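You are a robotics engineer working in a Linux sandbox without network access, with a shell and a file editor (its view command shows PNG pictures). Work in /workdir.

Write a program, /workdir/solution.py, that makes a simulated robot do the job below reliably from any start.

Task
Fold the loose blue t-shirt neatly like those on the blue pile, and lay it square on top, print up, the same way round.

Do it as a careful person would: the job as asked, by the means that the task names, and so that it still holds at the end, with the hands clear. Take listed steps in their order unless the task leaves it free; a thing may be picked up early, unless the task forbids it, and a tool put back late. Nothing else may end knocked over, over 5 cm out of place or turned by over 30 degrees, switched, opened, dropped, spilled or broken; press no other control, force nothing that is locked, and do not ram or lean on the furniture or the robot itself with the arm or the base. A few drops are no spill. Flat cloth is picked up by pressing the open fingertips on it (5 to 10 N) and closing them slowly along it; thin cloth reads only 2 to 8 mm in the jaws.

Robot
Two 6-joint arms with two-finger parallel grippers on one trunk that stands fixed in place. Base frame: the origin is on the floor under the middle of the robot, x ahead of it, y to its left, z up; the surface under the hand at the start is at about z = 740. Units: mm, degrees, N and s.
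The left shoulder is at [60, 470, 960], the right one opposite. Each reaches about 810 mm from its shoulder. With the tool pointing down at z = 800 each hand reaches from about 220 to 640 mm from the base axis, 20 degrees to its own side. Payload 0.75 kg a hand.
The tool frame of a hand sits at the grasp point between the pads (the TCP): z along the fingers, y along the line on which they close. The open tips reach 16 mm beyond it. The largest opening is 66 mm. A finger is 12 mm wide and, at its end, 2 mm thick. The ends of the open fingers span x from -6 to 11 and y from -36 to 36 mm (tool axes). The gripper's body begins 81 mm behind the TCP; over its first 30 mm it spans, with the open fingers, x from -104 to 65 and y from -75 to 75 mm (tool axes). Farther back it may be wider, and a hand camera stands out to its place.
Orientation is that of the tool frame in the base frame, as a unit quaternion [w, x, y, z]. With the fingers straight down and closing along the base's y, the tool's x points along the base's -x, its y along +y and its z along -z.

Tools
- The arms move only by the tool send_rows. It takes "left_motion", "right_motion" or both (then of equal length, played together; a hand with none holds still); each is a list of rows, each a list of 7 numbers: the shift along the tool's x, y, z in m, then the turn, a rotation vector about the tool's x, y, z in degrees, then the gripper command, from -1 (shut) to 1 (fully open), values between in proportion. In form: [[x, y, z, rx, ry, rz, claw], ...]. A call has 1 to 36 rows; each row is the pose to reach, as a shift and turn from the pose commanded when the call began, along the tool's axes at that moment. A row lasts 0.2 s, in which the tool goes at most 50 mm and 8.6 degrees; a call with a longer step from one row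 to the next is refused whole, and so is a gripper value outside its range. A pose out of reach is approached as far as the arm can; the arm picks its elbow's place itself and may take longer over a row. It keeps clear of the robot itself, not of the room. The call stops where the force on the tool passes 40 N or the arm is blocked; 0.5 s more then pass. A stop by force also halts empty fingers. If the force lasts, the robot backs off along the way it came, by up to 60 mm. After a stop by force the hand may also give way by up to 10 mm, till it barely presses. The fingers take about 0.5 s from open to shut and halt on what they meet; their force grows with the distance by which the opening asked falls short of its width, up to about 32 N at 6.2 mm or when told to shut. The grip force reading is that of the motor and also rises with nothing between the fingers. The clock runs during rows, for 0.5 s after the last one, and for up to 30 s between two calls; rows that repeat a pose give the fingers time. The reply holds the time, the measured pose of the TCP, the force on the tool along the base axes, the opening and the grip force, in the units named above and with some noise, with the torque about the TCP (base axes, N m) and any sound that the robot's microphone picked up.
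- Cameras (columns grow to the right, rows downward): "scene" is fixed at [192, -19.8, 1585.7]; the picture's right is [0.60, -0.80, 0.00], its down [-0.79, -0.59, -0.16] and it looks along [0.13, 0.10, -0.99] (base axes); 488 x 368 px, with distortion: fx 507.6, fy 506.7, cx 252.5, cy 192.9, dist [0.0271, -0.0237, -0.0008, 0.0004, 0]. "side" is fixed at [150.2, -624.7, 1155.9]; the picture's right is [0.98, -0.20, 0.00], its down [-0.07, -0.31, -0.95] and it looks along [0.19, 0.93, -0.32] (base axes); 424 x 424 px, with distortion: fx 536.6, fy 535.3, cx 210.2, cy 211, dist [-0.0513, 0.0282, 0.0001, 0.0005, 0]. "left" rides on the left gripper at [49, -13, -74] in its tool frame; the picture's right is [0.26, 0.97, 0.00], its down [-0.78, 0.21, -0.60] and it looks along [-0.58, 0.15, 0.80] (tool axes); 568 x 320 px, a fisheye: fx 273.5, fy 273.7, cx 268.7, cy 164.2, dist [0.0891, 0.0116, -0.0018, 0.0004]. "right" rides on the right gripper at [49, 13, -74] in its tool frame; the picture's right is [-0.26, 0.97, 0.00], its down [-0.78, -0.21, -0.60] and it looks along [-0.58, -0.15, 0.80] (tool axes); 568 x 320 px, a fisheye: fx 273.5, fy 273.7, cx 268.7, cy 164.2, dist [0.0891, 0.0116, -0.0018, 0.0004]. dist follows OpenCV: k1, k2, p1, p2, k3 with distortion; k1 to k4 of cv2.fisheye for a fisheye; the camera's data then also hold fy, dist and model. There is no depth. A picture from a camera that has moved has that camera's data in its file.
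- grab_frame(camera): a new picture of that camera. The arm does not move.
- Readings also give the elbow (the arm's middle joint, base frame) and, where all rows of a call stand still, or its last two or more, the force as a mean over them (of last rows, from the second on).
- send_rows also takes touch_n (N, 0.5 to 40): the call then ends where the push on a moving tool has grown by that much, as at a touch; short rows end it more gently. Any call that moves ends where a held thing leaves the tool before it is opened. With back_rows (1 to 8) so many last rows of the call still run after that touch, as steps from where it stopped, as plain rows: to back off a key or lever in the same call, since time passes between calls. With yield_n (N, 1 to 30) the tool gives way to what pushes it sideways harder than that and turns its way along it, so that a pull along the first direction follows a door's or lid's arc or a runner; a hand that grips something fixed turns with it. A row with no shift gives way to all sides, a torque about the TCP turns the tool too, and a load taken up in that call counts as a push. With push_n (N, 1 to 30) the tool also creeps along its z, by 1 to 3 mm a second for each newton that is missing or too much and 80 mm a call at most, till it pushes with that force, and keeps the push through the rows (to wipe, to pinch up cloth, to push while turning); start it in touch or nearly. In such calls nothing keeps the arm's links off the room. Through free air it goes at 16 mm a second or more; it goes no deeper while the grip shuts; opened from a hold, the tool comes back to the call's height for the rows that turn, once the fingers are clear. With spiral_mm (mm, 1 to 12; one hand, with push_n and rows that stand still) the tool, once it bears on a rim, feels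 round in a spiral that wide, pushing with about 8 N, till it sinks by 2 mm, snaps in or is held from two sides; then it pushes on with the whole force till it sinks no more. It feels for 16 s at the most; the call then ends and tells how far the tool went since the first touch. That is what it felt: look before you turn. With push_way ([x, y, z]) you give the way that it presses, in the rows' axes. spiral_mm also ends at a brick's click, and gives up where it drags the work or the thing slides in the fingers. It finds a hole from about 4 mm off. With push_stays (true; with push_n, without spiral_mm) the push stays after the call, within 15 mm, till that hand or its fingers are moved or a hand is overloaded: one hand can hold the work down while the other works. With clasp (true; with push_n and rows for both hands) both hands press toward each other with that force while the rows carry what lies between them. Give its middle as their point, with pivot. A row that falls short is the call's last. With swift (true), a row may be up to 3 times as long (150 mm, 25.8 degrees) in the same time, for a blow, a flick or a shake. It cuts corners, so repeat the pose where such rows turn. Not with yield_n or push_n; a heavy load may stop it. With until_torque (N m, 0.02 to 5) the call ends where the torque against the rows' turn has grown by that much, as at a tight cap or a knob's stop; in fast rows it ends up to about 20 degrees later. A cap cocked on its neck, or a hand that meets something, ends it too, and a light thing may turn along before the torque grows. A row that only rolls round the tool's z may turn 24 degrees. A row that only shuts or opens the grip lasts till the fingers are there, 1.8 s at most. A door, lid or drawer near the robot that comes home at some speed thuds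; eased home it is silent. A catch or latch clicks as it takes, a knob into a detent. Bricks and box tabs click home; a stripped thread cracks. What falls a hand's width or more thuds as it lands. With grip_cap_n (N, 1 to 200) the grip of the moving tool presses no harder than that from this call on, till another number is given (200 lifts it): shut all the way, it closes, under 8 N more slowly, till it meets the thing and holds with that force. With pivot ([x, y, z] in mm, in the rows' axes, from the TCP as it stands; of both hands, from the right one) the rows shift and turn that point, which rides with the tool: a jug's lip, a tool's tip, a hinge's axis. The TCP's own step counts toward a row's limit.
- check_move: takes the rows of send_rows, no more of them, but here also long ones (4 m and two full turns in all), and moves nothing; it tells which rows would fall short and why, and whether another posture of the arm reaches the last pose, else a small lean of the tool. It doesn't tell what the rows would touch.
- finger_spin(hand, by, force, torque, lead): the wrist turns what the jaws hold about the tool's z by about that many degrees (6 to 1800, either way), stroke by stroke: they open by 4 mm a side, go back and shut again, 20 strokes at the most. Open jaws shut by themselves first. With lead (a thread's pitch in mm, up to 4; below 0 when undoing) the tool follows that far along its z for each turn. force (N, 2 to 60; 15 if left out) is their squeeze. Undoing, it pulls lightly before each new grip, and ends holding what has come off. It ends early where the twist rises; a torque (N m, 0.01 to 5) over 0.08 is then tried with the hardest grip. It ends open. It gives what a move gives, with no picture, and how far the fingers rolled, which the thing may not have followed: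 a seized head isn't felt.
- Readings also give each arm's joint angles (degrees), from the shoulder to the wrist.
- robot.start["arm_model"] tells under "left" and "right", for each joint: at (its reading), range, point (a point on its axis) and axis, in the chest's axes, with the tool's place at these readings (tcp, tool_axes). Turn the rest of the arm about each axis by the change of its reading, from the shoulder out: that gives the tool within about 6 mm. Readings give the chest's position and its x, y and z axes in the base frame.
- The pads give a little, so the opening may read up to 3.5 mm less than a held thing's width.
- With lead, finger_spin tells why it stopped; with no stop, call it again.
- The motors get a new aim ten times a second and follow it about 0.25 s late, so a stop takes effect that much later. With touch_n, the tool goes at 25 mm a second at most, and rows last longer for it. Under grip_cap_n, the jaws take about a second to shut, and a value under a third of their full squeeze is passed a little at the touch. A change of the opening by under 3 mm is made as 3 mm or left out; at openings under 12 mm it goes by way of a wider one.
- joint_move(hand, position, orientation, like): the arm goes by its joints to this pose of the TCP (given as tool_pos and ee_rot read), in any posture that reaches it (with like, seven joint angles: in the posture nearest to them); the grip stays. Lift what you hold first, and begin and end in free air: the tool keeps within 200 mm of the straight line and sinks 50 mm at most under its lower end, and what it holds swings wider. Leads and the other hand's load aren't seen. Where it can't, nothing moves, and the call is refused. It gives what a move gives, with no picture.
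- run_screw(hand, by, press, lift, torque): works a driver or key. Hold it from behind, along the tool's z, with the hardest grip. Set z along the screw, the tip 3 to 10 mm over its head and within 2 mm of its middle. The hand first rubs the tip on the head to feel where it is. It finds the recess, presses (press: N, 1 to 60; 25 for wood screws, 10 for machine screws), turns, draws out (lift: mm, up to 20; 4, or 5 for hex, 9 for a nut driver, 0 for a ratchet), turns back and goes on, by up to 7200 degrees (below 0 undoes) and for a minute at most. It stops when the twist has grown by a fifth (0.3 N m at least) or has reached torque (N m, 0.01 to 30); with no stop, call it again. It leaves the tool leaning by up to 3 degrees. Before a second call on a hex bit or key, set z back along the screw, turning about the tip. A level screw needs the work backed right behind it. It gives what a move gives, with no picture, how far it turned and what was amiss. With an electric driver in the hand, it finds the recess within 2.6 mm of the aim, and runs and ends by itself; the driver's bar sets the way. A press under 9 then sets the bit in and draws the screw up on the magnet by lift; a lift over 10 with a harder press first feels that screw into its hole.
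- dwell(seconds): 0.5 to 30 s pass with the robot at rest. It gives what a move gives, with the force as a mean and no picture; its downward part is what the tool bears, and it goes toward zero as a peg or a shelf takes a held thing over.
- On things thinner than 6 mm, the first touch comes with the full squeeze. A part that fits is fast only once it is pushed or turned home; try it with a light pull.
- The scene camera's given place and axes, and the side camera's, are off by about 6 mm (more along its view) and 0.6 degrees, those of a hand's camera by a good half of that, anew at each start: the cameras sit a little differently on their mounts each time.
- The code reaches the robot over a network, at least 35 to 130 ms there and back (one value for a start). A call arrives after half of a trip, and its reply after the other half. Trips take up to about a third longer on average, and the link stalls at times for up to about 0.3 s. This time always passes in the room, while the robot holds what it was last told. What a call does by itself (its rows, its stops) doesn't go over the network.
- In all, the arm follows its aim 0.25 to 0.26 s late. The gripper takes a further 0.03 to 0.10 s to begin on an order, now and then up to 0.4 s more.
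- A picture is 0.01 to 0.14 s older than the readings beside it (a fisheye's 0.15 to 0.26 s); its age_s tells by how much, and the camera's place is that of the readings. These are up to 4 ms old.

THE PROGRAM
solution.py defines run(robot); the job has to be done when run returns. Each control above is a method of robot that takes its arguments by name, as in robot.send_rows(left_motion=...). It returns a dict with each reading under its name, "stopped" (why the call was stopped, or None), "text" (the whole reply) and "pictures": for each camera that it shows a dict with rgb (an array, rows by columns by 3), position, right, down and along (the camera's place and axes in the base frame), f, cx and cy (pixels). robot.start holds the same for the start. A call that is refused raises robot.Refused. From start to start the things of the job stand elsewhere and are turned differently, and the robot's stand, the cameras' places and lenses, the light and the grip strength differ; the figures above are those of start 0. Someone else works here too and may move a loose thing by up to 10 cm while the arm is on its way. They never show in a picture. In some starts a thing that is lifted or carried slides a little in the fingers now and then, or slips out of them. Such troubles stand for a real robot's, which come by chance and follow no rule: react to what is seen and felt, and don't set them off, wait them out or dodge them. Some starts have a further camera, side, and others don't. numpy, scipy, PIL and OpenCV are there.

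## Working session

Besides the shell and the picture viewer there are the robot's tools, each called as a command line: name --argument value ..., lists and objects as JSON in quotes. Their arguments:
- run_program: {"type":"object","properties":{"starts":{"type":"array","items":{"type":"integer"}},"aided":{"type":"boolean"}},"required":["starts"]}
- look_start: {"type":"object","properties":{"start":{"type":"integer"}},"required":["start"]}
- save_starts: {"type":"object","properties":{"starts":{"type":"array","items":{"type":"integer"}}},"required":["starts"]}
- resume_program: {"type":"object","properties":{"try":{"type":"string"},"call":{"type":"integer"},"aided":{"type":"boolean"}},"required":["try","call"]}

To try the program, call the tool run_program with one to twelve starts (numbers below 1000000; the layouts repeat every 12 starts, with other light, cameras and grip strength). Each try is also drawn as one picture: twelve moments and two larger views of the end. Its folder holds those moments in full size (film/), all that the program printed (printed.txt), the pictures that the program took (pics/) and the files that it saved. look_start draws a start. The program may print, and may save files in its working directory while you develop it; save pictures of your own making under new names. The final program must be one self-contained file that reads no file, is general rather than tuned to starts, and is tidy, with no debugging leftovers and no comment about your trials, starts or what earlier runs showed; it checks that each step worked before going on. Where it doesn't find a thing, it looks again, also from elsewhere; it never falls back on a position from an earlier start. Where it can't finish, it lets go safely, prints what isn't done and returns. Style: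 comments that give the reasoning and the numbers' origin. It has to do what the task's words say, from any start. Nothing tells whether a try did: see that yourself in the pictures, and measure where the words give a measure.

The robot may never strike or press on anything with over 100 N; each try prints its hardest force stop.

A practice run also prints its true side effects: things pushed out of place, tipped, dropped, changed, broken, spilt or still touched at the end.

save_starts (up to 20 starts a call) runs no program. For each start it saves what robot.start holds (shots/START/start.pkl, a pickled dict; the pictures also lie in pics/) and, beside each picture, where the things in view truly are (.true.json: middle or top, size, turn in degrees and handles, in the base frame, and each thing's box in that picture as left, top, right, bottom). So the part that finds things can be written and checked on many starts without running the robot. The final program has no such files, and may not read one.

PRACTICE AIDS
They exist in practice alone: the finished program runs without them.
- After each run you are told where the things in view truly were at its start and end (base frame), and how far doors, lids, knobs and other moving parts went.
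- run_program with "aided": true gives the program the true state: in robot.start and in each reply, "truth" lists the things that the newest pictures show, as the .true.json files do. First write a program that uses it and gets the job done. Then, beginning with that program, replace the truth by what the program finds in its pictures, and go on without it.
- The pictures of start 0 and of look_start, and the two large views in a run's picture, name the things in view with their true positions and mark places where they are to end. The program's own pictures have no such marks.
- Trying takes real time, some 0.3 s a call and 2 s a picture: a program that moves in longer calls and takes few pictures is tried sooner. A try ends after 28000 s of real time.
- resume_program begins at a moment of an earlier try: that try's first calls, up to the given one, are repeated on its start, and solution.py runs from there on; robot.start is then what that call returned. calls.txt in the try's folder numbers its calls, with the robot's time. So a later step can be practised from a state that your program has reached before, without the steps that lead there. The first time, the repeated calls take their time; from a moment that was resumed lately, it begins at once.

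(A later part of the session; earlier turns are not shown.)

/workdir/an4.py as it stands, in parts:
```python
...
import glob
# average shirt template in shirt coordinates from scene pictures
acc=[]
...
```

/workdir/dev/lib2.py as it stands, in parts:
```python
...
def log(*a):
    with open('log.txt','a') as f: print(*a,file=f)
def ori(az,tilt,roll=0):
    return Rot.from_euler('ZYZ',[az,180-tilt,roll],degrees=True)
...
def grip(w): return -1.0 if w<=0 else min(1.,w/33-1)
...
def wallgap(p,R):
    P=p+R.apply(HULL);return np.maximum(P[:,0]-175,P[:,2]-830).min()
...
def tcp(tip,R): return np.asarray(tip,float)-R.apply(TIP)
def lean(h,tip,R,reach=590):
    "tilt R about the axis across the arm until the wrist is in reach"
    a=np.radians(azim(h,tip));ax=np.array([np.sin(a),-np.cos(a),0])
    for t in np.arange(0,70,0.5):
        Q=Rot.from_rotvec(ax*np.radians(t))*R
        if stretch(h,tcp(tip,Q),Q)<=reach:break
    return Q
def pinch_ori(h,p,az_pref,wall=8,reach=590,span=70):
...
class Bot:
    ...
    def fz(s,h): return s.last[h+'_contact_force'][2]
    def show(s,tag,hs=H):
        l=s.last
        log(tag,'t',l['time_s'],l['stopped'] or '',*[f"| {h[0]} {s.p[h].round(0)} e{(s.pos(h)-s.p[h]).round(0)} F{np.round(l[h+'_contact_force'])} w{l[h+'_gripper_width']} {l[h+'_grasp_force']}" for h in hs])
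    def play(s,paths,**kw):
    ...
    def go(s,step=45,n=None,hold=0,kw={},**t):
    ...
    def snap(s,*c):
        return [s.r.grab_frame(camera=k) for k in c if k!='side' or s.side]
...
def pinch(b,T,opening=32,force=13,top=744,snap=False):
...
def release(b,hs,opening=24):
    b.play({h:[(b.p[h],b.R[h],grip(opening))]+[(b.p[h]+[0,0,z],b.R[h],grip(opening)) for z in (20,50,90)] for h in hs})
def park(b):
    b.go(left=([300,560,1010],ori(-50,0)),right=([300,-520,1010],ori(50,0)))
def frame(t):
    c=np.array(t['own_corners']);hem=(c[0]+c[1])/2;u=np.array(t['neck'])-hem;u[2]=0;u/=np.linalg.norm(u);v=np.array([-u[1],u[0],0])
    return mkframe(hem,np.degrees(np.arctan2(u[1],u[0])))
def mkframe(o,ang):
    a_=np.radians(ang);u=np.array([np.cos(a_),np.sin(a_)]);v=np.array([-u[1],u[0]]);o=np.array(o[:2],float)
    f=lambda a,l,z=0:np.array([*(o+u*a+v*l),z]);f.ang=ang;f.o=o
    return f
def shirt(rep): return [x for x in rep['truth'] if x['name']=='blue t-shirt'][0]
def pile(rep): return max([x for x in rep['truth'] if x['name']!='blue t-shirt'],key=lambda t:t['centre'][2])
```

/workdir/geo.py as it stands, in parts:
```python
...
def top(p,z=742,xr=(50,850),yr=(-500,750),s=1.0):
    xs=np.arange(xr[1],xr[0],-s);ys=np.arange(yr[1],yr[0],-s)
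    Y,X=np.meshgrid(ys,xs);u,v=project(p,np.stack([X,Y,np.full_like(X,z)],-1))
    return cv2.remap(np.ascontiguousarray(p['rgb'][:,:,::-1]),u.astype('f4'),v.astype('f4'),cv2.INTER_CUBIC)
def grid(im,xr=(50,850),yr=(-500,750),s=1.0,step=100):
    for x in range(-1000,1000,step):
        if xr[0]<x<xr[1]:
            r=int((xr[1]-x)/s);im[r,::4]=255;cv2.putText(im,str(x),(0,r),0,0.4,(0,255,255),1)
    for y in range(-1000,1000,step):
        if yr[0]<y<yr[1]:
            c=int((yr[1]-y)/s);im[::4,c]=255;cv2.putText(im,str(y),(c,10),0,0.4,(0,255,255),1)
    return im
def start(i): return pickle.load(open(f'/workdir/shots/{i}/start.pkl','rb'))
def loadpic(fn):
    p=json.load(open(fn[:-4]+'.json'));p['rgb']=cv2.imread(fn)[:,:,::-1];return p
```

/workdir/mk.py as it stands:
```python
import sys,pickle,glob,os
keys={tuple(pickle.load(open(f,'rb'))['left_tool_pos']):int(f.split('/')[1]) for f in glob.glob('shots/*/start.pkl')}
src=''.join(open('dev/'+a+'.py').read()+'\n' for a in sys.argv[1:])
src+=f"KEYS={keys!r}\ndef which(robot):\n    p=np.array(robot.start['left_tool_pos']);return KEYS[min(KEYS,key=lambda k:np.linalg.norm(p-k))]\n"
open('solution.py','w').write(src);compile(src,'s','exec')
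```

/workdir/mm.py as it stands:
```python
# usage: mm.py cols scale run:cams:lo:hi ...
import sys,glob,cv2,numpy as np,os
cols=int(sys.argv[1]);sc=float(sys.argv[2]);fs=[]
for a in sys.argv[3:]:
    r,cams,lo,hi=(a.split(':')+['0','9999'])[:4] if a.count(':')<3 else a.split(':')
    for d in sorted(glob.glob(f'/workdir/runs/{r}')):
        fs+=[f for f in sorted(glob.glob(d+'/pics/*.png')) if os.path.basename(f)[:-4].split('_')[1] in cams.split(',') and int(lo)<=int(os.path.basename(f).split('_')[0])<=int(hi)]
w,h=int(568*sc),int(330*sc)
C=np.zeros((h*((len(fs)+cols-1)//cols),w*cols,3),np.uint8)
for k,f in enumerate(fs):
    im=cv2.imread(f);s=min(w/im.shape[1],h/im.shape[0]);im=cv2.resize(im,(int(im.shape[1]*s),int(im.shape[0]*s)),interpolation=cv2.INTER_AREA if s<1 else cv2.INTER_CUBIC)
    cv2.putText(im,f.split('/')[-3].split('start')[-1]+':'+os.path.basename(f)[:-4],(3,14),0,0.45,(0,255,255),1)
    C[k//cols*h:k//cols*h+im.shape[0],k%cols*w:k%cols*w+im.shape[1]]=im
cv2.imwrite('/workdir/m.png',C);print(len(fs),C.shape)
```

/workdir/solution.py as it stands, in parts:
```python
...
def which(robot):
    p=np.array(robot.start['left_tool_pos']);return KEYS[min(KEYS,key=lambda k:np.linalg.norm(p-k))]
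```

View /workdir/m.png

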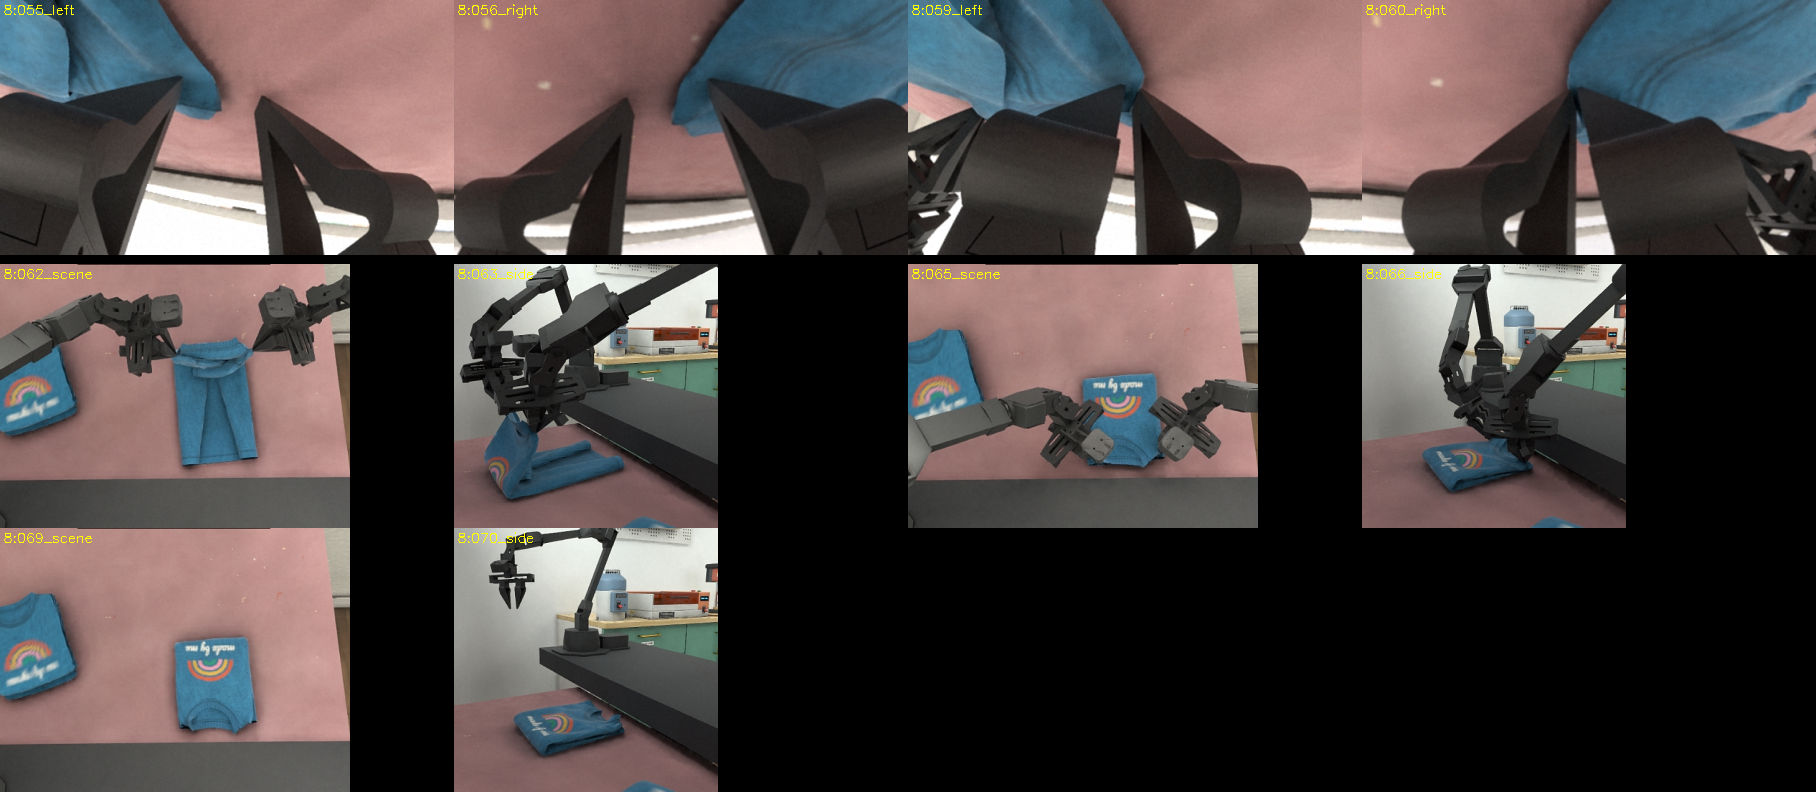

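```bash
cd /workdir && cat > dev/e10.py <<'EOF'
def rows(h,pts):
    P=[]
    for tip,az in pts:
        Q=lean(h,tip,ori(az,0));P.append((tcp(tip,Q),Q,-1))
    return P
def grab(b,W,opening=40,a0=-5):
    h='left';p=W(a0,0);o=pinch_ori(h,p,W.ang-90,span=0);log(o)
    pinch(b,{h:(p,ori(*o[1:]))},opening,snap=True)
def finish(b):
    release(b,['left'],30)
    b.go(left=([300,400,1040],ori(0,0)));b.snap('left')
    b.go(left=([300,680,1010],ori(-30,0)));b.snap('scene','side','left');log(shirt(b.last))
def hang(b,W,Pf,L=230):
    h='left';grab(b,W)
    b.play({h:rows(h,[(W(a,0,z),W.ang-90) for a,z in ((-5,790),(-10,830),(-25,870),(-45,910),(-60,950),(-70,990))])});b.show('up',[h]);b.snap('scene','side')
    t0=W(-70,0,990);t1=Pf(L+60,0,1045);P=[]
    for u in np.linspace(0,1,25)[1:]:
        tip=t0+(t1-t0)*u;tip[2]=min(1045,990+u*250);P.append((tip,(1-u)*(W.ang-90)+u*(Pf.ang+90)))
    b.play({h:rows(h,P)});b.show('over',[h]);b.snap('scene','side')
    P=rows(h,[(Pf(a,0,z),Pf.ang+90) for a,z in ((L+60,1010),(L+55,980),(L+45,950),(L+20,930),(L-10,915),(L-40,900),(L-70,885),(L-100,870),(L-130,855),(L-160,842),(L-185,832),(25,826),(8,822))])
    b.play({h:P[:7]});b.show('brush',[h]);b.snap('scene','side')
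    b.play({h:P[7:]});b.show('laid',[h]);b.snap('scene','side')
    finish(b)
def tow(b,W,Pf,L=230,ell=165):
    h='left';grab(b,W)
    A0=W(-ell,0)[:2];th0=np.radians(W.ang);A2=Pf(L+ell+10,0)[:2];d=lambda t:np.array([np.cos(t),np.sin(t)])
    A1=A0+d(th0)*200;M=np.array([A2[0]-10,A2[1]-260])
    # axle path: smooth curve
    ts=np.linspace(0,1,30)[1:,None];B=(1-ts)**3*A0+3*ts*(1-ts)**2*(A0+d(th0)*260)+3*ts**2*(1-ts)*(A2-[0,330])+ts**3*A2
    th=np.unwrap(np.arctan2(*np.gradient(B,axis=0).T[::-1]))
    P=[(np.r_[a+ell*d(t),765],np.degrees(t)-90) for a,t in zip(B,th)]
    b.play({h:rows(h,P[:15])});b.show('tow',[h]);b.snap('scene','side')
    b.play({h:rows(h,P[15:])});b.show('tow',[h]);b.snap('scene','side','left')
    P=[(np.r_[A2+ell*d(t),765+95*min(1,1.3*u)],np.degrees(t)-90) for u,t in zip(np.linspace(0,1,15),np.linspace(th[-1],np.radians(Pf.ang+180),15))]
    b.play({h:rows(h,P)});b.show('pivot',[h]);b.snap('scene','side','left')
    P=rows(h,[(Pf(a,0,z),Pf.ang+90) for a,z in ((L-10,860),(L-40,860),(L-70,855),(L-100,848),(L-130,840),(L-160,832),(L-185,826),(25,824),(8,822))])
    b.play({h:P[:4]});b.show('brush',[h]);b.snap('scene','side')
    b.play({h:P[4:]});b.show('laid',[h]);b.snap('scene','side')
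    finish(b)
W0=mkframe((417,-37),4);Pf0=mkframe(mkframe((408,385),21)(-112,0),21)
EOF
echo "def run(robot): hang(Bot(robot),W0,Pf0)" > dev/r.py; python mk.py lib2 e10 r
```

```text
(no output)
```

resume_program --try "011_start8" --call 59 --aided true

```text
start 8: the program ran to its end; ended at 104 s after 26 calls; force stops 0; side effects: none; picture: runs/012_start8/film.png
truly, at the start (base frame, mm): blue t-shirt middle [428.0, -39.0, 742.0], its own corners (two of the hem, then the upper outer ends) [[205.0, -217.0, 742.0], [188.0, 115.0, 742.0], [530.0, 219.0, 743.0], [556.0, -285.0, 743.0]], the middle of its top edge [631.0, -28.0, 742.0], 100% lying open; folded blue t-shirt middle [408.0, 385.0, 792.0], turned -69.0 degrees; folded blue t-shirt middle [419.0, 384.0, 771.0], turned -67.0 degrees; folded blue t-shirt middle [412.0, 388.0, 750.0], turned -70.0 degrees
truly, at the end (base frame, mm): blue t-shirt middle [407.0, 380.0, 821.0], its own corners (two of the hem, then the upper outer ends) [[530.0, 458.0, 807.0], [499.0, 403.0, 817.0], [410.0, 417.0, 827.0], [403.0, 402.0, 826.0]], the middle of its top edge [499.0, 366.0, 805.0], 24% lying open; folded blue t-shirt middle [408.0, 384.0, 792.0], turned -69.0 degrees; folded blue t-shirt middle [419.0, 384.0, 771.0], turned -67.0 degrees; folded blue t-shirt middle [412.0, 388.0, 750.0], turned -70.0 degrees
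```

```bash
cd /workdir && echo "def run(robot): tow(Bot(robot),W0,Pf0)" > dev/r.py; python mk.py lib2 e10 r
```

```text
(no output)
```

resume_program --try "011_start8" --call 59 --aided true

```text
start 8: the program ran to its end; ended at 107 s after 31 calls; force stops 0; side effects: none; picture: runs/013_start8/film.png
truly, at the start (base frame, mm): blue t-shirt middle [428.0, -39.0, 742.0], its own corners (two of the hem, then the upper outer ends) [[205.0, -217.0, 742.0], [188.0, 115.0, 742.0], [530.0, 219.0, 743.0], [556.0, -285.0, 743.0]], the middle of its top edge [631.0, -28.0, 742.0], 100% lying open; folded blue t-shirt middle [408.0, 385.0, 792.0], turned -69.0 degrees; folded blue t-shirt middle [419.0, 384.0, 771.0], turned -67.0 degrees; folded blue t-shirt middle [412.0, 388.0, 750.0], turned -70.0 degrees
truly, at the end (base frame, mm): blue t-shirt middle [399.0, 376.0, 817.0], its own corners (two of the hem, then the upper outer ends) [[486.0, 451.0, 808.0], [512.0, 358.0, 808.0], [390.0, 414.0, 819.0], [380.0, 387.0, 813.0]], the middle of its top edge [498.0, 379.0, 813.0], 25% lying open; folded blue t-shirt middle [400.0, 382.0, 792.0], turned -70.0 degrees; folded blue t-shirt middle [419.0, 384.0, 771.0], turned -67.0 degrees; folded blue t-shirt middle [411.0, 388.0, 750.0], turned -70.0 degrees
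```

```bash
cd /workdir; cat runs/01[23]_start8/log.txt | cut -c1-330; python mm.py 6 0.55 012_start8:left,scene,side:76:199  013_start8:left,scene,side:82:199
```

```text
(10.0, -86.0, 10.0)
near t 76.0  | l [412. -37. 762.] e[ 2.  7. -3.] F[-11.  12.   8.] w40.6 0.7
down t 76.7  | l [412. -37. 758.] e[3. 5. 1.] F[-7.  8. 10.] w40.9 0.9
down t 77.5  | l [412. -37. 755.] e[3. 4. 3.] F[-6.  7. 12.] w40.9 1.1
shut t 84.4  | l [412. -37. 755.] e[-1. -1.  3.] F[ 1. -5. 11.] w7.8 7.2
up t 86.4  | l [ 345.  -41. 1006.] e[  4.   6. -31.] F[ 1. -2. -6.] w4.0 23.3
over t 92.8  | l [ 573.  451. 1061.] e[ 2.  3. -4.] F[ 7. -0.  5.] w3.4 23.2
brush t 94.9  | l [452. 404. 901.] e[ 3.  5. -5.] F[11. -2. -1.] w3.4 22.7
laid t 96.8  | l [310. 350. 838.] e[ 3.  6. -4.] F[ 7. -2. -2.] w3.4 23.1
{'name': 'blue t-shirt', 'centre': [407.0, 380.0, 821.0], 'corners': [[327.0, 284.0, 821.0], [503.0, 297.0, 813.0], [530.0, 458.0, 807.0], [322.0, 440.0, 818.0]], 'top_z': 851.0, 'own_corners': [[530.0, 458.0, 807.0], [499.0, 403.0, 817.0], [410.0, 417.0, 827.0], [403.0, 402.0, 826.0]], 'lies_open': 0.24, 'neck': [499.0, 366.0, 
(10.0, -86.0, 10.0)
near t 75.9  | l [412. -37. 762.] e[ 3.  7. -2.] F[-9.  9.  8.] w40.6 0.5
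down t 76.7  | l [412. -37. 757.] e[4. 5. 2.] F[ 0. -1.  9.] w40.6 0.9
down t 77.5  | l [412. -37. 754.] e[4. 5. 5.] F[-8. 11. 15.] w40.9 1.1
shut t 84.7  | l [412. -37. 754.] e[ 1. -1.  6.] F[-1. -1. 12.] w8.4 10.1
tow t 88.4  | l [670. 244. 781.] e[ -1.   8. -12.] F[-1. -0.  0.] w6.2 4.9
tow t 91.9  | l [682. 654. 781.] e[-0.  5. -3.] F[-7. -2.  3.] w5.9 4.4
pivot t 96.3  | l [527. 433. 876.] e[-1.  5. -3.] F[-11.   1.  -1.] w5.3 2.3
brush t 97.9  | l [424. 393. 864.] e[ 2.  4. -7.] F[10. -2. -4.] w5.3 3.0
laid t 99.7  | l [310. 350. 838.] e[ 3.  6. -3.] F[ 8. -4. -3.] w5.3 2.7
{'name': 'blue t-shirt', 'centre': [399.0, 376.0, 817.0], 'corners': [[323.0, 276.0, 826.0], [527.0, 322.0, 807.0], [487.0, 488.0, 806.0], [292.0, 432.0, 809.0]], 'top_z': 844.0, 'own_corners': [[486.0, 451.0, 808.0], [512.0, 358.0, 808.0], [390.0, 414.0, 819.0], [380.0, 387.0, 813.0]], 'lies_open': 0.25, 'neck': [498.0, 379.0, 
31 (1086, 1872, 3)
```

View /workdir/m.png

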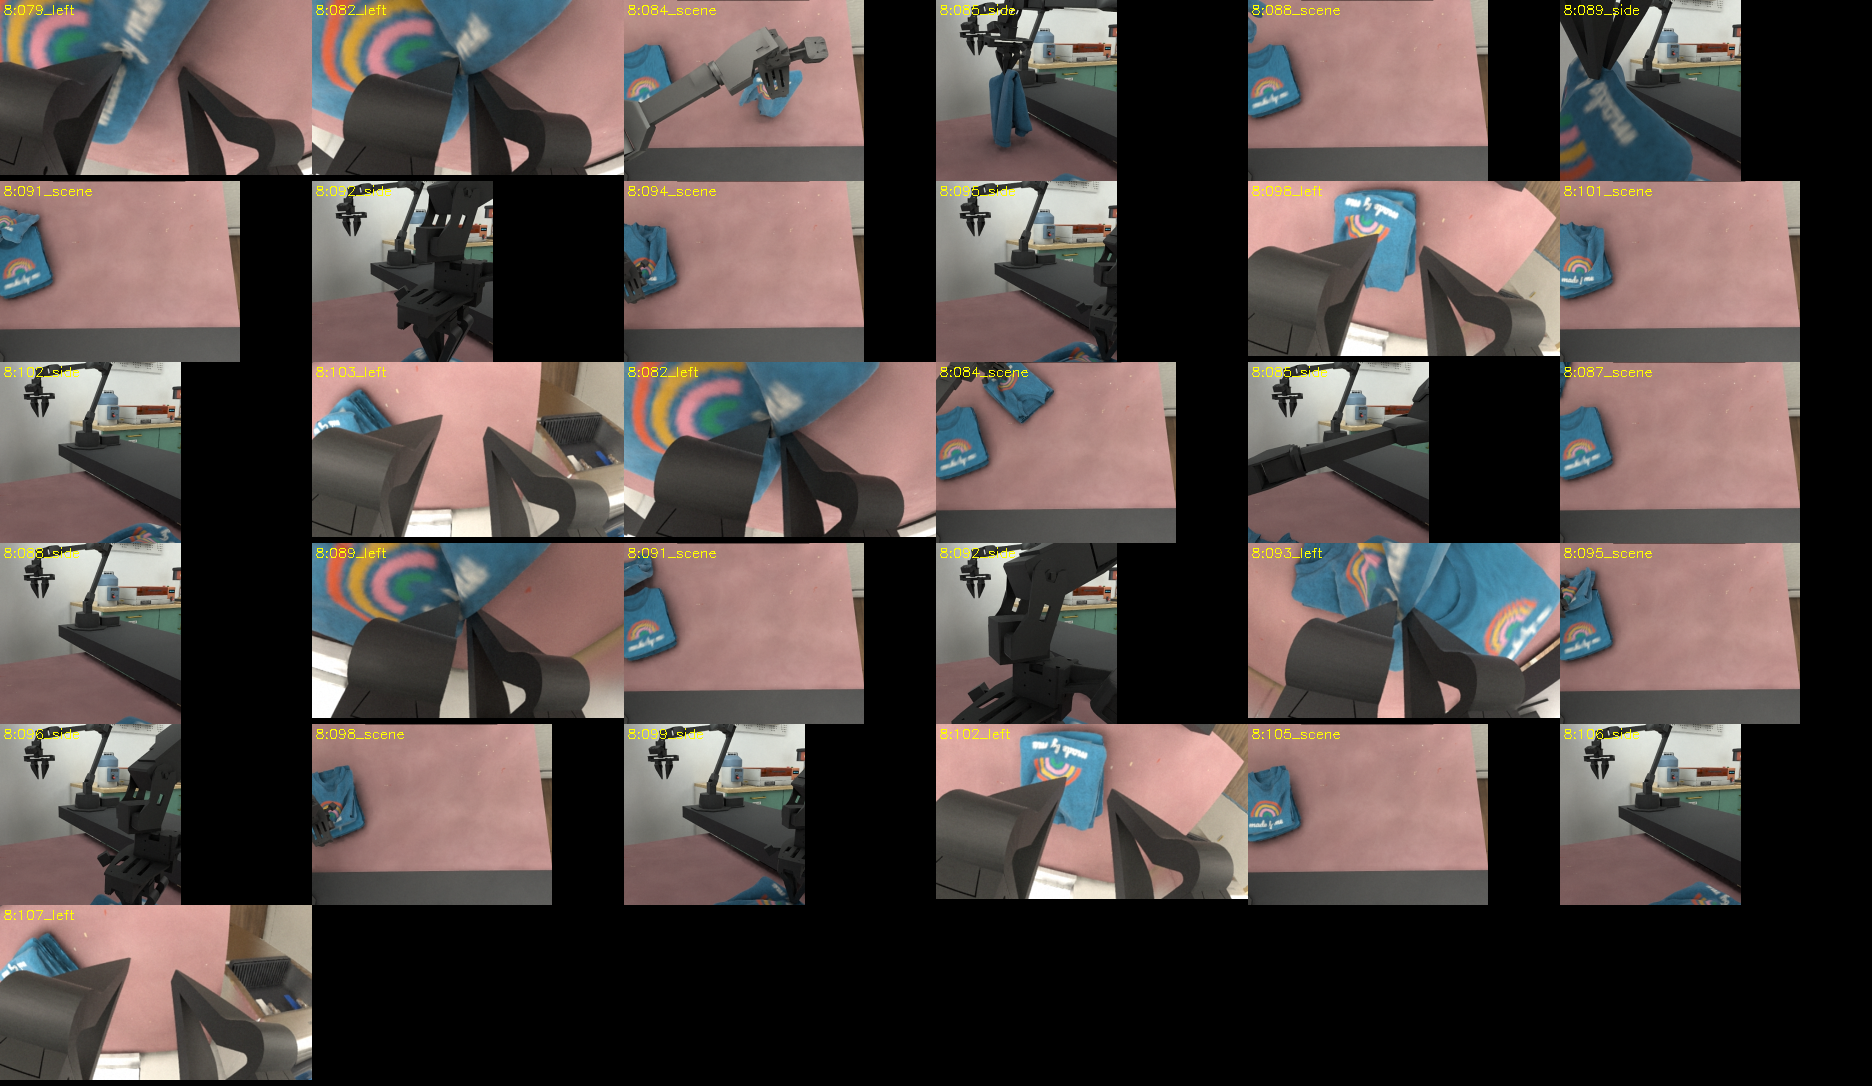

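```bash
cd /workdir && cat > zv.py <<'EOF'
# usage: zv.py z xlo xhi ylo yhi scale cols files...
import sys,glob,os;from geo import *
z,x0,x1,y0,y1,sc=map(float,sys.argv[1:7]);cols=int(sys.argv[7]);ims=[]
for a in sys.argv[8:]:
  for f in sorted(glob.glob('/workdir/runs/'+a.replace(':','/pics/')+'*.png')):
    im=top(loadpic(f),z,(x0,x1),(y0,y1),sc);cv2.putText(im,f.split('/')[-3]+' '+os.path.basename(f)[:-4],(3,14),0,0.45,(0,255,255),1);ims.append(im)
while len(ims)%cols:ims.append(ims[0]*0)
cv2.imwrite('/workdir/m.png',np.vstack([np.hstack(ims[i:i+cols]) for i in range(0,len(ims),cols)]))
EOF
python zv.py 820 240 600 220 560 0.8 4 012_start8:098 012_start8:101 013_start8:102 013_start8:105
```

```text
(no output)
```

View /workdir/m.png

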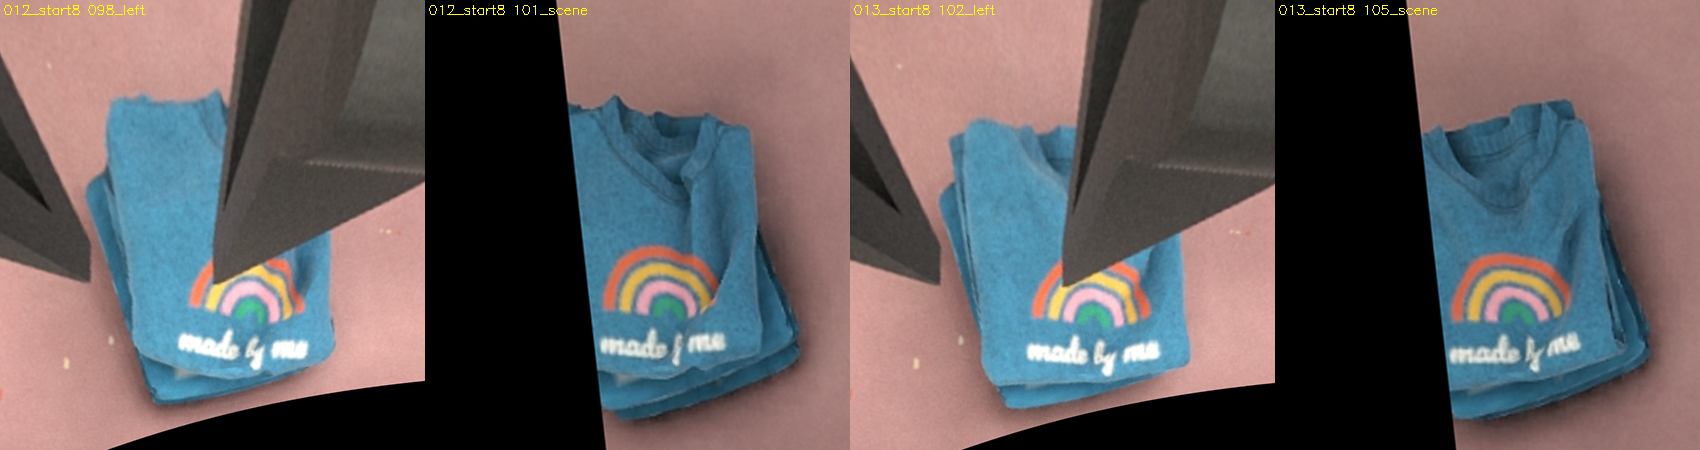

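```bash
cd /workdir && python - <<'EOF'
from geo import *
ims=[]
for i in range(12):
    s=start(i);xr=(100,950);yr=(-550,1000)
    a=top(s['pictures']['left'],740,xr,yr,3.4);b=top(s['pictures']['right'],740,xr,yr,3.4)
    a[:,a.shape[1]*2//3:]=b[:,a.shape[1]*2//3:]
    grid(a,xr,yr,3.4,200);cv2.putText(a,str(i),(200,30),0,0.7,(0,0,255),2);ims.append(a)
cv2.imwrite('m.png',np.vstack([np.hstack(ims[i:i+4]) for i in range(0,12,4)]))
EOF
```

```text
(no output)
```

View /workdir/m.png

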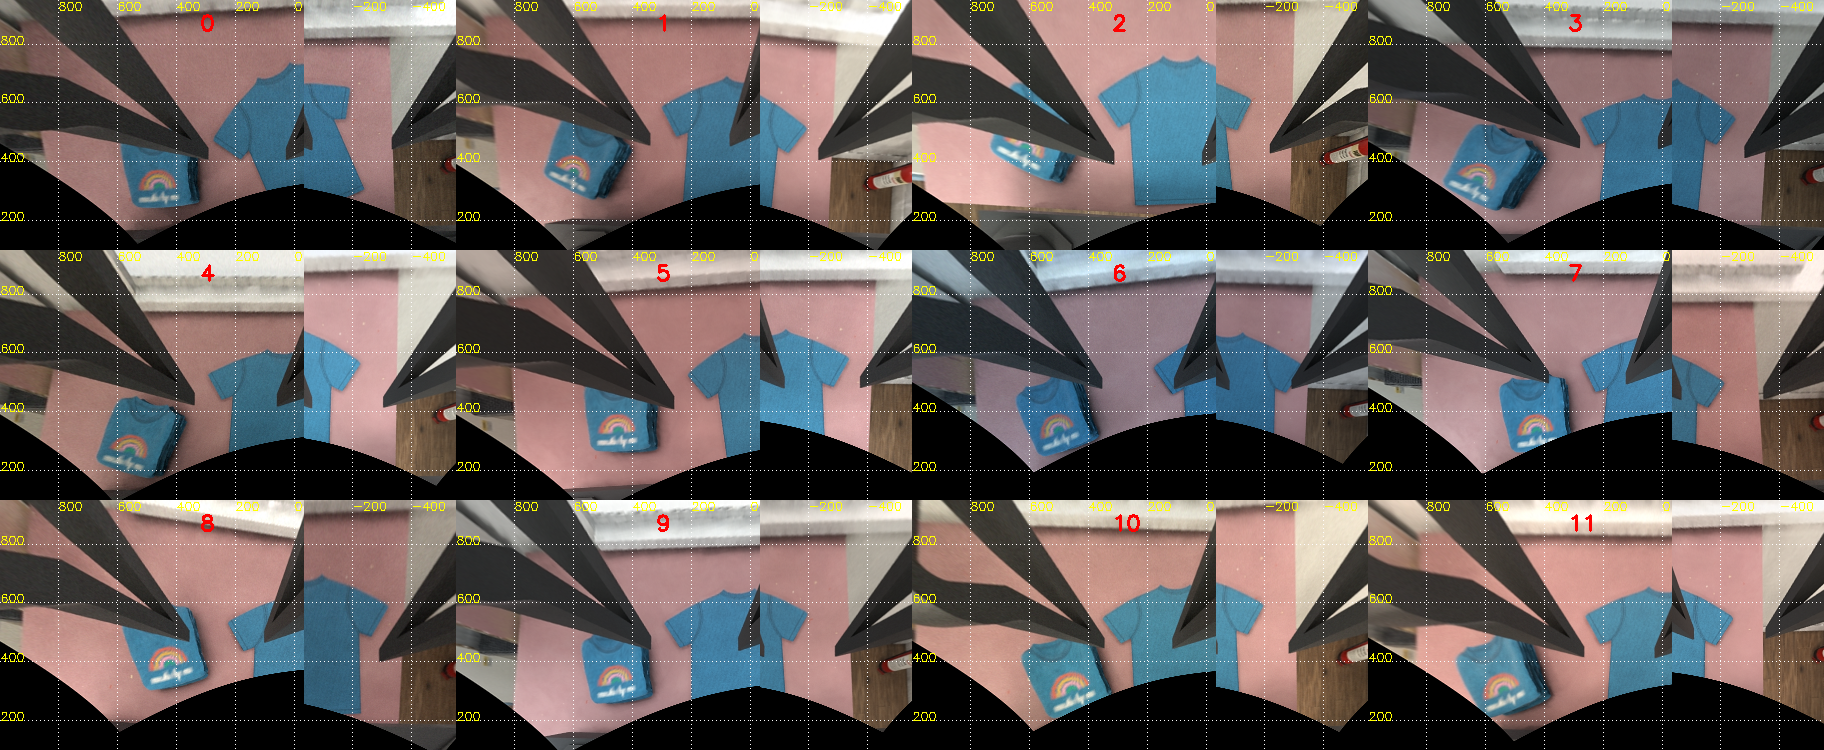

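```bash
cd /workdir && cat >> dev/e10.py <<'EOF'
def finish(b):
    release(b,['left'],30)
    c=Pf0(112,0)
    for az,t in ((90,-45),):
        R=ori(az,t);cam=np.r_[c[:2],1130];b.go(left=(cam-R.apply([49,-13,-74]),R,1.0));b.snap('left')
    log(shirt(b.last),pile(b.r.start))
def tow1(b,W,Pf,L=230,ell=165):
    h='left';grab(b,W)
    A0=W(-ell,0)[:2];th0=np.radians(W.ang);A2=Pf(L+ell+20,0)[:2];d=lambda t:np.array([np.cos(t),np.sin(t)])
    ts=np.linspace(0,1,30)[1:,None];B=(1-ts)**3*A0+3*ts*(1-ts)**2*(A0+d(th0)*260)+3*ts**2*(1-ts)*(A2-[0,330])+ts**3*A2
    th=np.unwrap(np.arctan2(*np.gradient(B,axis=0).T[::-1]))
    P=[(np.r_[a+ell*d(t),765],np.degrees(t)-90) for a,t in zip(B,th)]
    b.play({h:rows(h,P)});b.show('tow',[h]);b.snap('left');log(shirt(b.last))
    P=[(np.r_[A2+ell*d(t),765],np.degrees(t)-90) for u,t in zip(np.linspace(0,1,15),np.linspace(th[-1],np.radians(Pf.ang+180),15))]
    b.play({h:rows(h,P)});b.show('pivot',[h]);b.snap('scene','left');log(shirt(b.last))
    P=rows(h,[(Pf(a,0,z),Pf.ang+90) for a,z in ((L+18,795),(L+12,825),(L,850),(L-20,855),(L-45,850),(L-70,845),(L-100,838),(L-130,832),(L-160,828),(L-185,826),(25,824),(0,822))])
    b.play({h:P[:6]});b.show('brush',[h]);b.snap('scene','left');log(shirt(b.last))
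    b.play({h:P[6:]});b.show('laid',[h])
    finish(b)
def tow2(b,W,Pf,L=230,ell=165):
    h='left';p=W(-5,0);R=lean(h,np.r_[p[:2],735],ori(W.ang+90,0));b.go(left=([350,200,950],ori(30,0)));pinch(b,{h:(p,R)},40)
    d=lambda t:np.array([np.cos(t),np.sin(t)]);A0=W(-ell,0)[:2];th0=np.radians(W.ang)
    A1=A0+d(th0)*200
    P=[(np.r_[A0+(A1-A0)*u+ell*d(th0),765],W.ang+90) for u in np.linspace(0,1,8)]
    P+=[(np.r_[A1+ell*d(t),765],np.degrees(t)+90) for t in np.linspace(th0,np.radians(Pf.ang-180),22)]
    b.play({h:rows(h,P)});b.show('pivot',[h])
    release(b,[h],30);park(b);b.snap('scene');log(shirt(b.last))
EOF
echo "def run(robot): tow1(Bot(robot),W0,Pf0)" > dev/r.py; python mk.py lib2 e10 r
```

```text
(no output)
```

resume_program --try "011_start8" --call 59 --aided true

```text
start 8: the program ran to its end; ended at 103 s after 19 calls; force stops 0; side effects: none; picture: runs/014_start8/film.png
truly, at the start (base frame, mm): blue t-shirt middle [428.0, -39.0, 742.0], its own corners (two of the hem, then the upper outer ends) [[205.0, -217.0, 742.0], [188.0, 115.0, 742.0], [530.0, 219.0, 743.0], [556.0, -285.0, 743.0]], the middle of its top edge [631.0, -28.0, 742.0], 100% lying open; folded blue t-shirt middle [408.0, 385.0, 792.0], turned -69.0 degrees; folded blue t-shirt middle [419.0, 384.0, 771.0], turned -67.0 degrees; folded blue t-shirt middle [412.0, 388.0, 750.0], turned -70.0 degrees
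truly, at the end (base frame, mm): blue t-shirt middle [390.0, 374.0, 817.0], its own corners (two of the hem, then the upper outer ends) [[475.0, 458.0, 808.0], [505.0, 352.0, 808.0], [380.0, 413.0, 819.0], [371.0, 383.0, 813.0]], the middle of its top edge [488.0, 382.0, 813.0], 25% lying open; folded blue t-shirt middle [387.0, 376.0, 792.0], turned -68.0 degrees; folded blue t-shirt middle [418.0, 383.0, 771.0], turned -67.0 degrees; folded blue t-shirt middle [411.0, 388.0, 750.0], turned -70.0 degrees
```

```bash
cd /workdir; cat runs/014_start8/log.txt | cut -c1-400; python mm.py 3 1 014_start8:left,scene:82:199
```

```text
(10.0, -86.0, 10.0)
near t 76.0  | l [412. -37. 762.] e[ 2.  6. -3.] F[-10.  12.   9.] w40.6 0.2
down t 76.8  | l [412. -37. 758.] e[3. 5. 1.] F[0. 1. 9.] w40.6 1.0
down t 77.6  | l [412. -37. 754.] e[4. 3. 4.] F[ 0. -1. 12.] w40.9 1.1
shut t 84.5  | l [412. -37. 754.] e[-0. -1.  4.] F[-0. -1. 12.] w8.4 9.0
tow t 91.0  | l [691. 657. 781.] e[-3.  9. -4.] F[-20.  -6.   3.] w5.9 2.6
{'name': 'blue t-shirt', 'centre': [685.0, 584.0, 756.0], 'corners': [[758.0, 469.0, 749.0], [773.0, 670.0, 754.0], [615.0, 683.0, 763.0], [589.0, 486.0, 754.0]], 'top_z': 786.0, 'own_corners': [[745.0, 480.0, 746.0], [608.0, 489.0, 747.0], [724.0, 579.0, 763.0], [699.0, 603.0, 751.0]], 'lies_open': 0.24, 'neck': [656.0, 482.0, 747.0]}
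pivot t 95.2  | l [536. 436. 781.] e[-3.  6. -4.] F[-8.  1.  0.] w3.4 23.2
{'name': 'blue t-shirt', 'centre': [607.0, 476.0, 757.0], 'corners': [[552.0, 372.0, 769.0], [736.0, 432.0, 751.0], [675.0, 595.0, 748.0], [491.0, 510.0, 753.0]], 'top_z': 792.0, 'own_corners': [[671.0, 578.0, 746.0], [724.0, 452.0, 747.0], [593.0, 514.0, 763.0], [583.0, 480.0, 752.0]], 'lies_open': 0.24, 'neck': [710.0, 498.0, 747.0]}
brush t 97.1  | l [452. 404. 861.] e[ 2.  6. -8.] F[11. -2. -3.] w3.4 22.8
{'name': 'blue t-shirt', 'centre': [529.0, 428.0, 794.0], 'corners': [[481.0, 338.0, 851.0], [636.0, 360.0, 751.0], [594.0, 529.0, 745.0], [429.0, 481.0, 815.0]], 'top_z': 869.0, 'own_corners': [[589.0, 512.0, 746.0], [626.0, 381.0, 746.0], [517.0, 467.0, 791.0], [514.0, 438.0, 799.0]], 'lies_open': 0.21, 'neck': [620.0, 429.0, 748.0]}
laid t 99.1  | l [303. 347. 838.] e[ 3.  6. -6.] F[ 8. -3. -3.] w3.4 23.2
{'name': 'blue t-shirt', 'centre': [390.0, 374.0, 817.0], 'corners': [[322.0, 273.0, 817.0], [521.0, 324.0, 803.0], [477.0, 486.0, 807.0], [282.0, 425.0, 817.0]], 'top_z': 842.0, 'own_corners': [[475.0, 458.0, 808.0], [505.0, 352.0, 808.0], [380.0, 413.0, 819.0], [371.0, 383.0, 813.0]], 'lies_open': 0.25, 'neck': [488.0, 382.0, 813.0]} {'name': 'folded blue t-shirt', 'centre': [408.0, 385.0, 792.0
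7 (990, 1704, 3)
```

View /workdir/m.png

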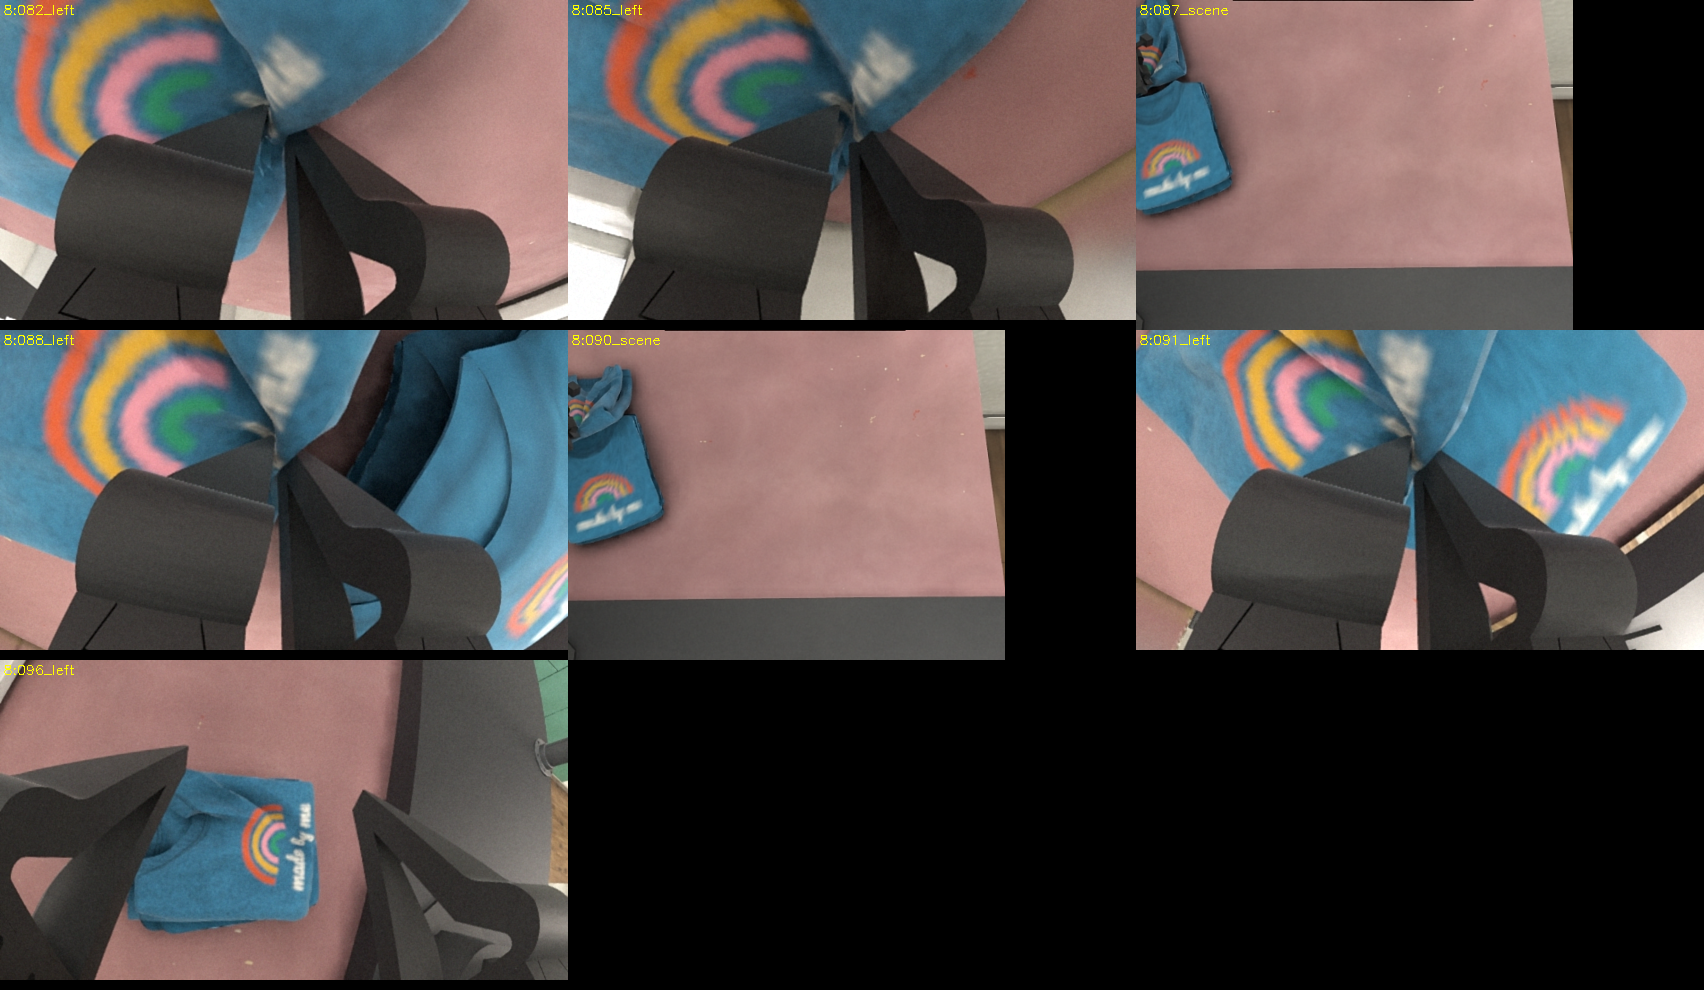

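```bash
cd /workdir && cat > dev/e11.py <<'EOF'
def pinch(b,T,opening=34,force=12,top=744,snap=False,cap=25):
    b.go(**{h:(tcp(np.r_[p[:2],top+85],R),R,grip(opening)) for h,(p,R) in T.items()})
    if snap:
        b.go(step=25,**{h:(tcp(np.r_[p[:2],top+28],R),) for h,(p,R) in T.items()});b.show('low',T);b.snap(*T)
    b.go(step=15,**{h:(tcp(np.r_[p[:2],top-4],R),) for h,(p,R) in T.items()});b.show('near',T)
    for k in range(5):
        d={}
        for h,(p,R) in T.items():
            e=force-b.fz(h)
            if e>1.5: d[h]=(b.p[h]-[0,0,np.clip(e*1.1,3,7)],)
        if not d:break
        b.go(n=1,**d);b.show('down',T)
    if snap:b.snap(*T)
    if cap: b.play({h:[(b.p[h],b.R[h],-1)] for h in T},grip_cap_n=cap)
    else: b.play({h:[(b.p[h]+[0,0,0.2*(i%2)],b.R[h],grip(w)) for i,w in enumerate(list(np.arange(opening-4,12,-4)))]+[(b.p[h],b.R[h],-1)] for h in T})
    b.show('shut',T)
def hem_grip(h,W,s):
    best=None
    for a in range(18,120,3):
        for d in range(0,56,5):
            o=pinch_ori(h,W(a,s*160),W.ang+s*d,wall=10,span=0)
            if o and o[2]<=42:
                c=a*0.6+d*0.5+o[2]*0.3
                if best is None or c<best[0]:best=(c,a,o[1]-W.ang,o[2])
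    return best[1:]
def clear(h,tip,R,m=8):
    p=tcp(tip,R)
    while wallgap(p,R)<m:p=p+[1,0,0]
    return (p,R,-1.)
def side(b,W,s,Wt,hk=0.6,lf=93,cap=25):
    hS,hH=('right','left') if s<0 else ('left','right')
    aH,azH,tH=hem_grip(hH,W,s)
    oS=pinch_ori(hS,W(333,s*238),W.ang-s*20,span=25)
    G={hH:(aH,160,azH,tH),hS:(333,238,oS[1]-W.ang,oS[2])};log('grips',G)
    pinch(b,{h:(W(a,s*l),ori(W.ang+az,t)) for h,(a,l,az,t) in G.items()},snap=True,cap=cap)
    # drag
    P={h:[] for h in G};c0=W(180,s*195);c1=Wt(180,s*195)
    n=int(max(np.linalg.norm(Wt(a,s*l)-W(a,s*l)) for a,l,_,_ in G.values())/14)+3
    for u in np.linspace(0,1,n):
        k=min(1,u*1.6);ang=W.ang+(Wt.ang-W.ang)*k;c=c0+(c1-c0)*[k,u,0]
        F=mkframe(c,ang)
        for h,(a,l,az,t) in G.items():
            tip=F(a-180,s*(l-195),756);P[h].append(clear(h,tip,lean(h,tip,ori(ang+az*(1-u),t*(1-u)))))
    b.play(P);b.show('drag');b.snap('scene');log(shirt(b.last))
    P={}
    for h,(a,l,az,t) in G.items():
        d=l-lf;P[h]=[]
        for th in np.linspace(0,np.pi,19)[1:]:
            u=th/np.pi
            z=756+(hk*d if h==hS else 0.7*d)*np.sin(th)+4*u
            tip=Wt(a,s*(lf+d*np.cos(th)),z)
            P[h].append(clear(h,tip,lean(h,tip,ori(Wt.ang-az*u*(0.7 if h==hH else 0),0))))
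    b.play(P);b.show('end');b.snap('scene')
    release(b,H);park(b);b.snap('scene');log(shirt(b.last))
def run(robot):
    b=Bot(robot);W=frame(shirt(robot.start));k=which(robot)
    park(b);b.snap('scene');W=frame(shirt(b.last))
    s=-1 if W(220,0)[1]>-15 else 1
    cap=25 if k%2 else None
    W1=mkframe((235,-55 if s<0 else 25),0);side(b,W,s,W1,cap=cap)
    t=shirt(b.last);c=np.array(t['own_corners']);i=(1,2) if s<0 else (0,3)
    d=c[i[1]]-c[i[0]];ang=np.degrees(np.arctan2(d[1],d[0]))+s*np.degrees(np.arctan2(253-166.5,344))
    W=mkframe(mkframe(c[i[0]],ang)(0,s*166.5),ang);log('second',W.o,W.ang)
    side(b,W,-s,mkframe((230,-s*10),0),cap=cap)
EOF
python mk.py lib2 e11
```

```text
(no output)
```

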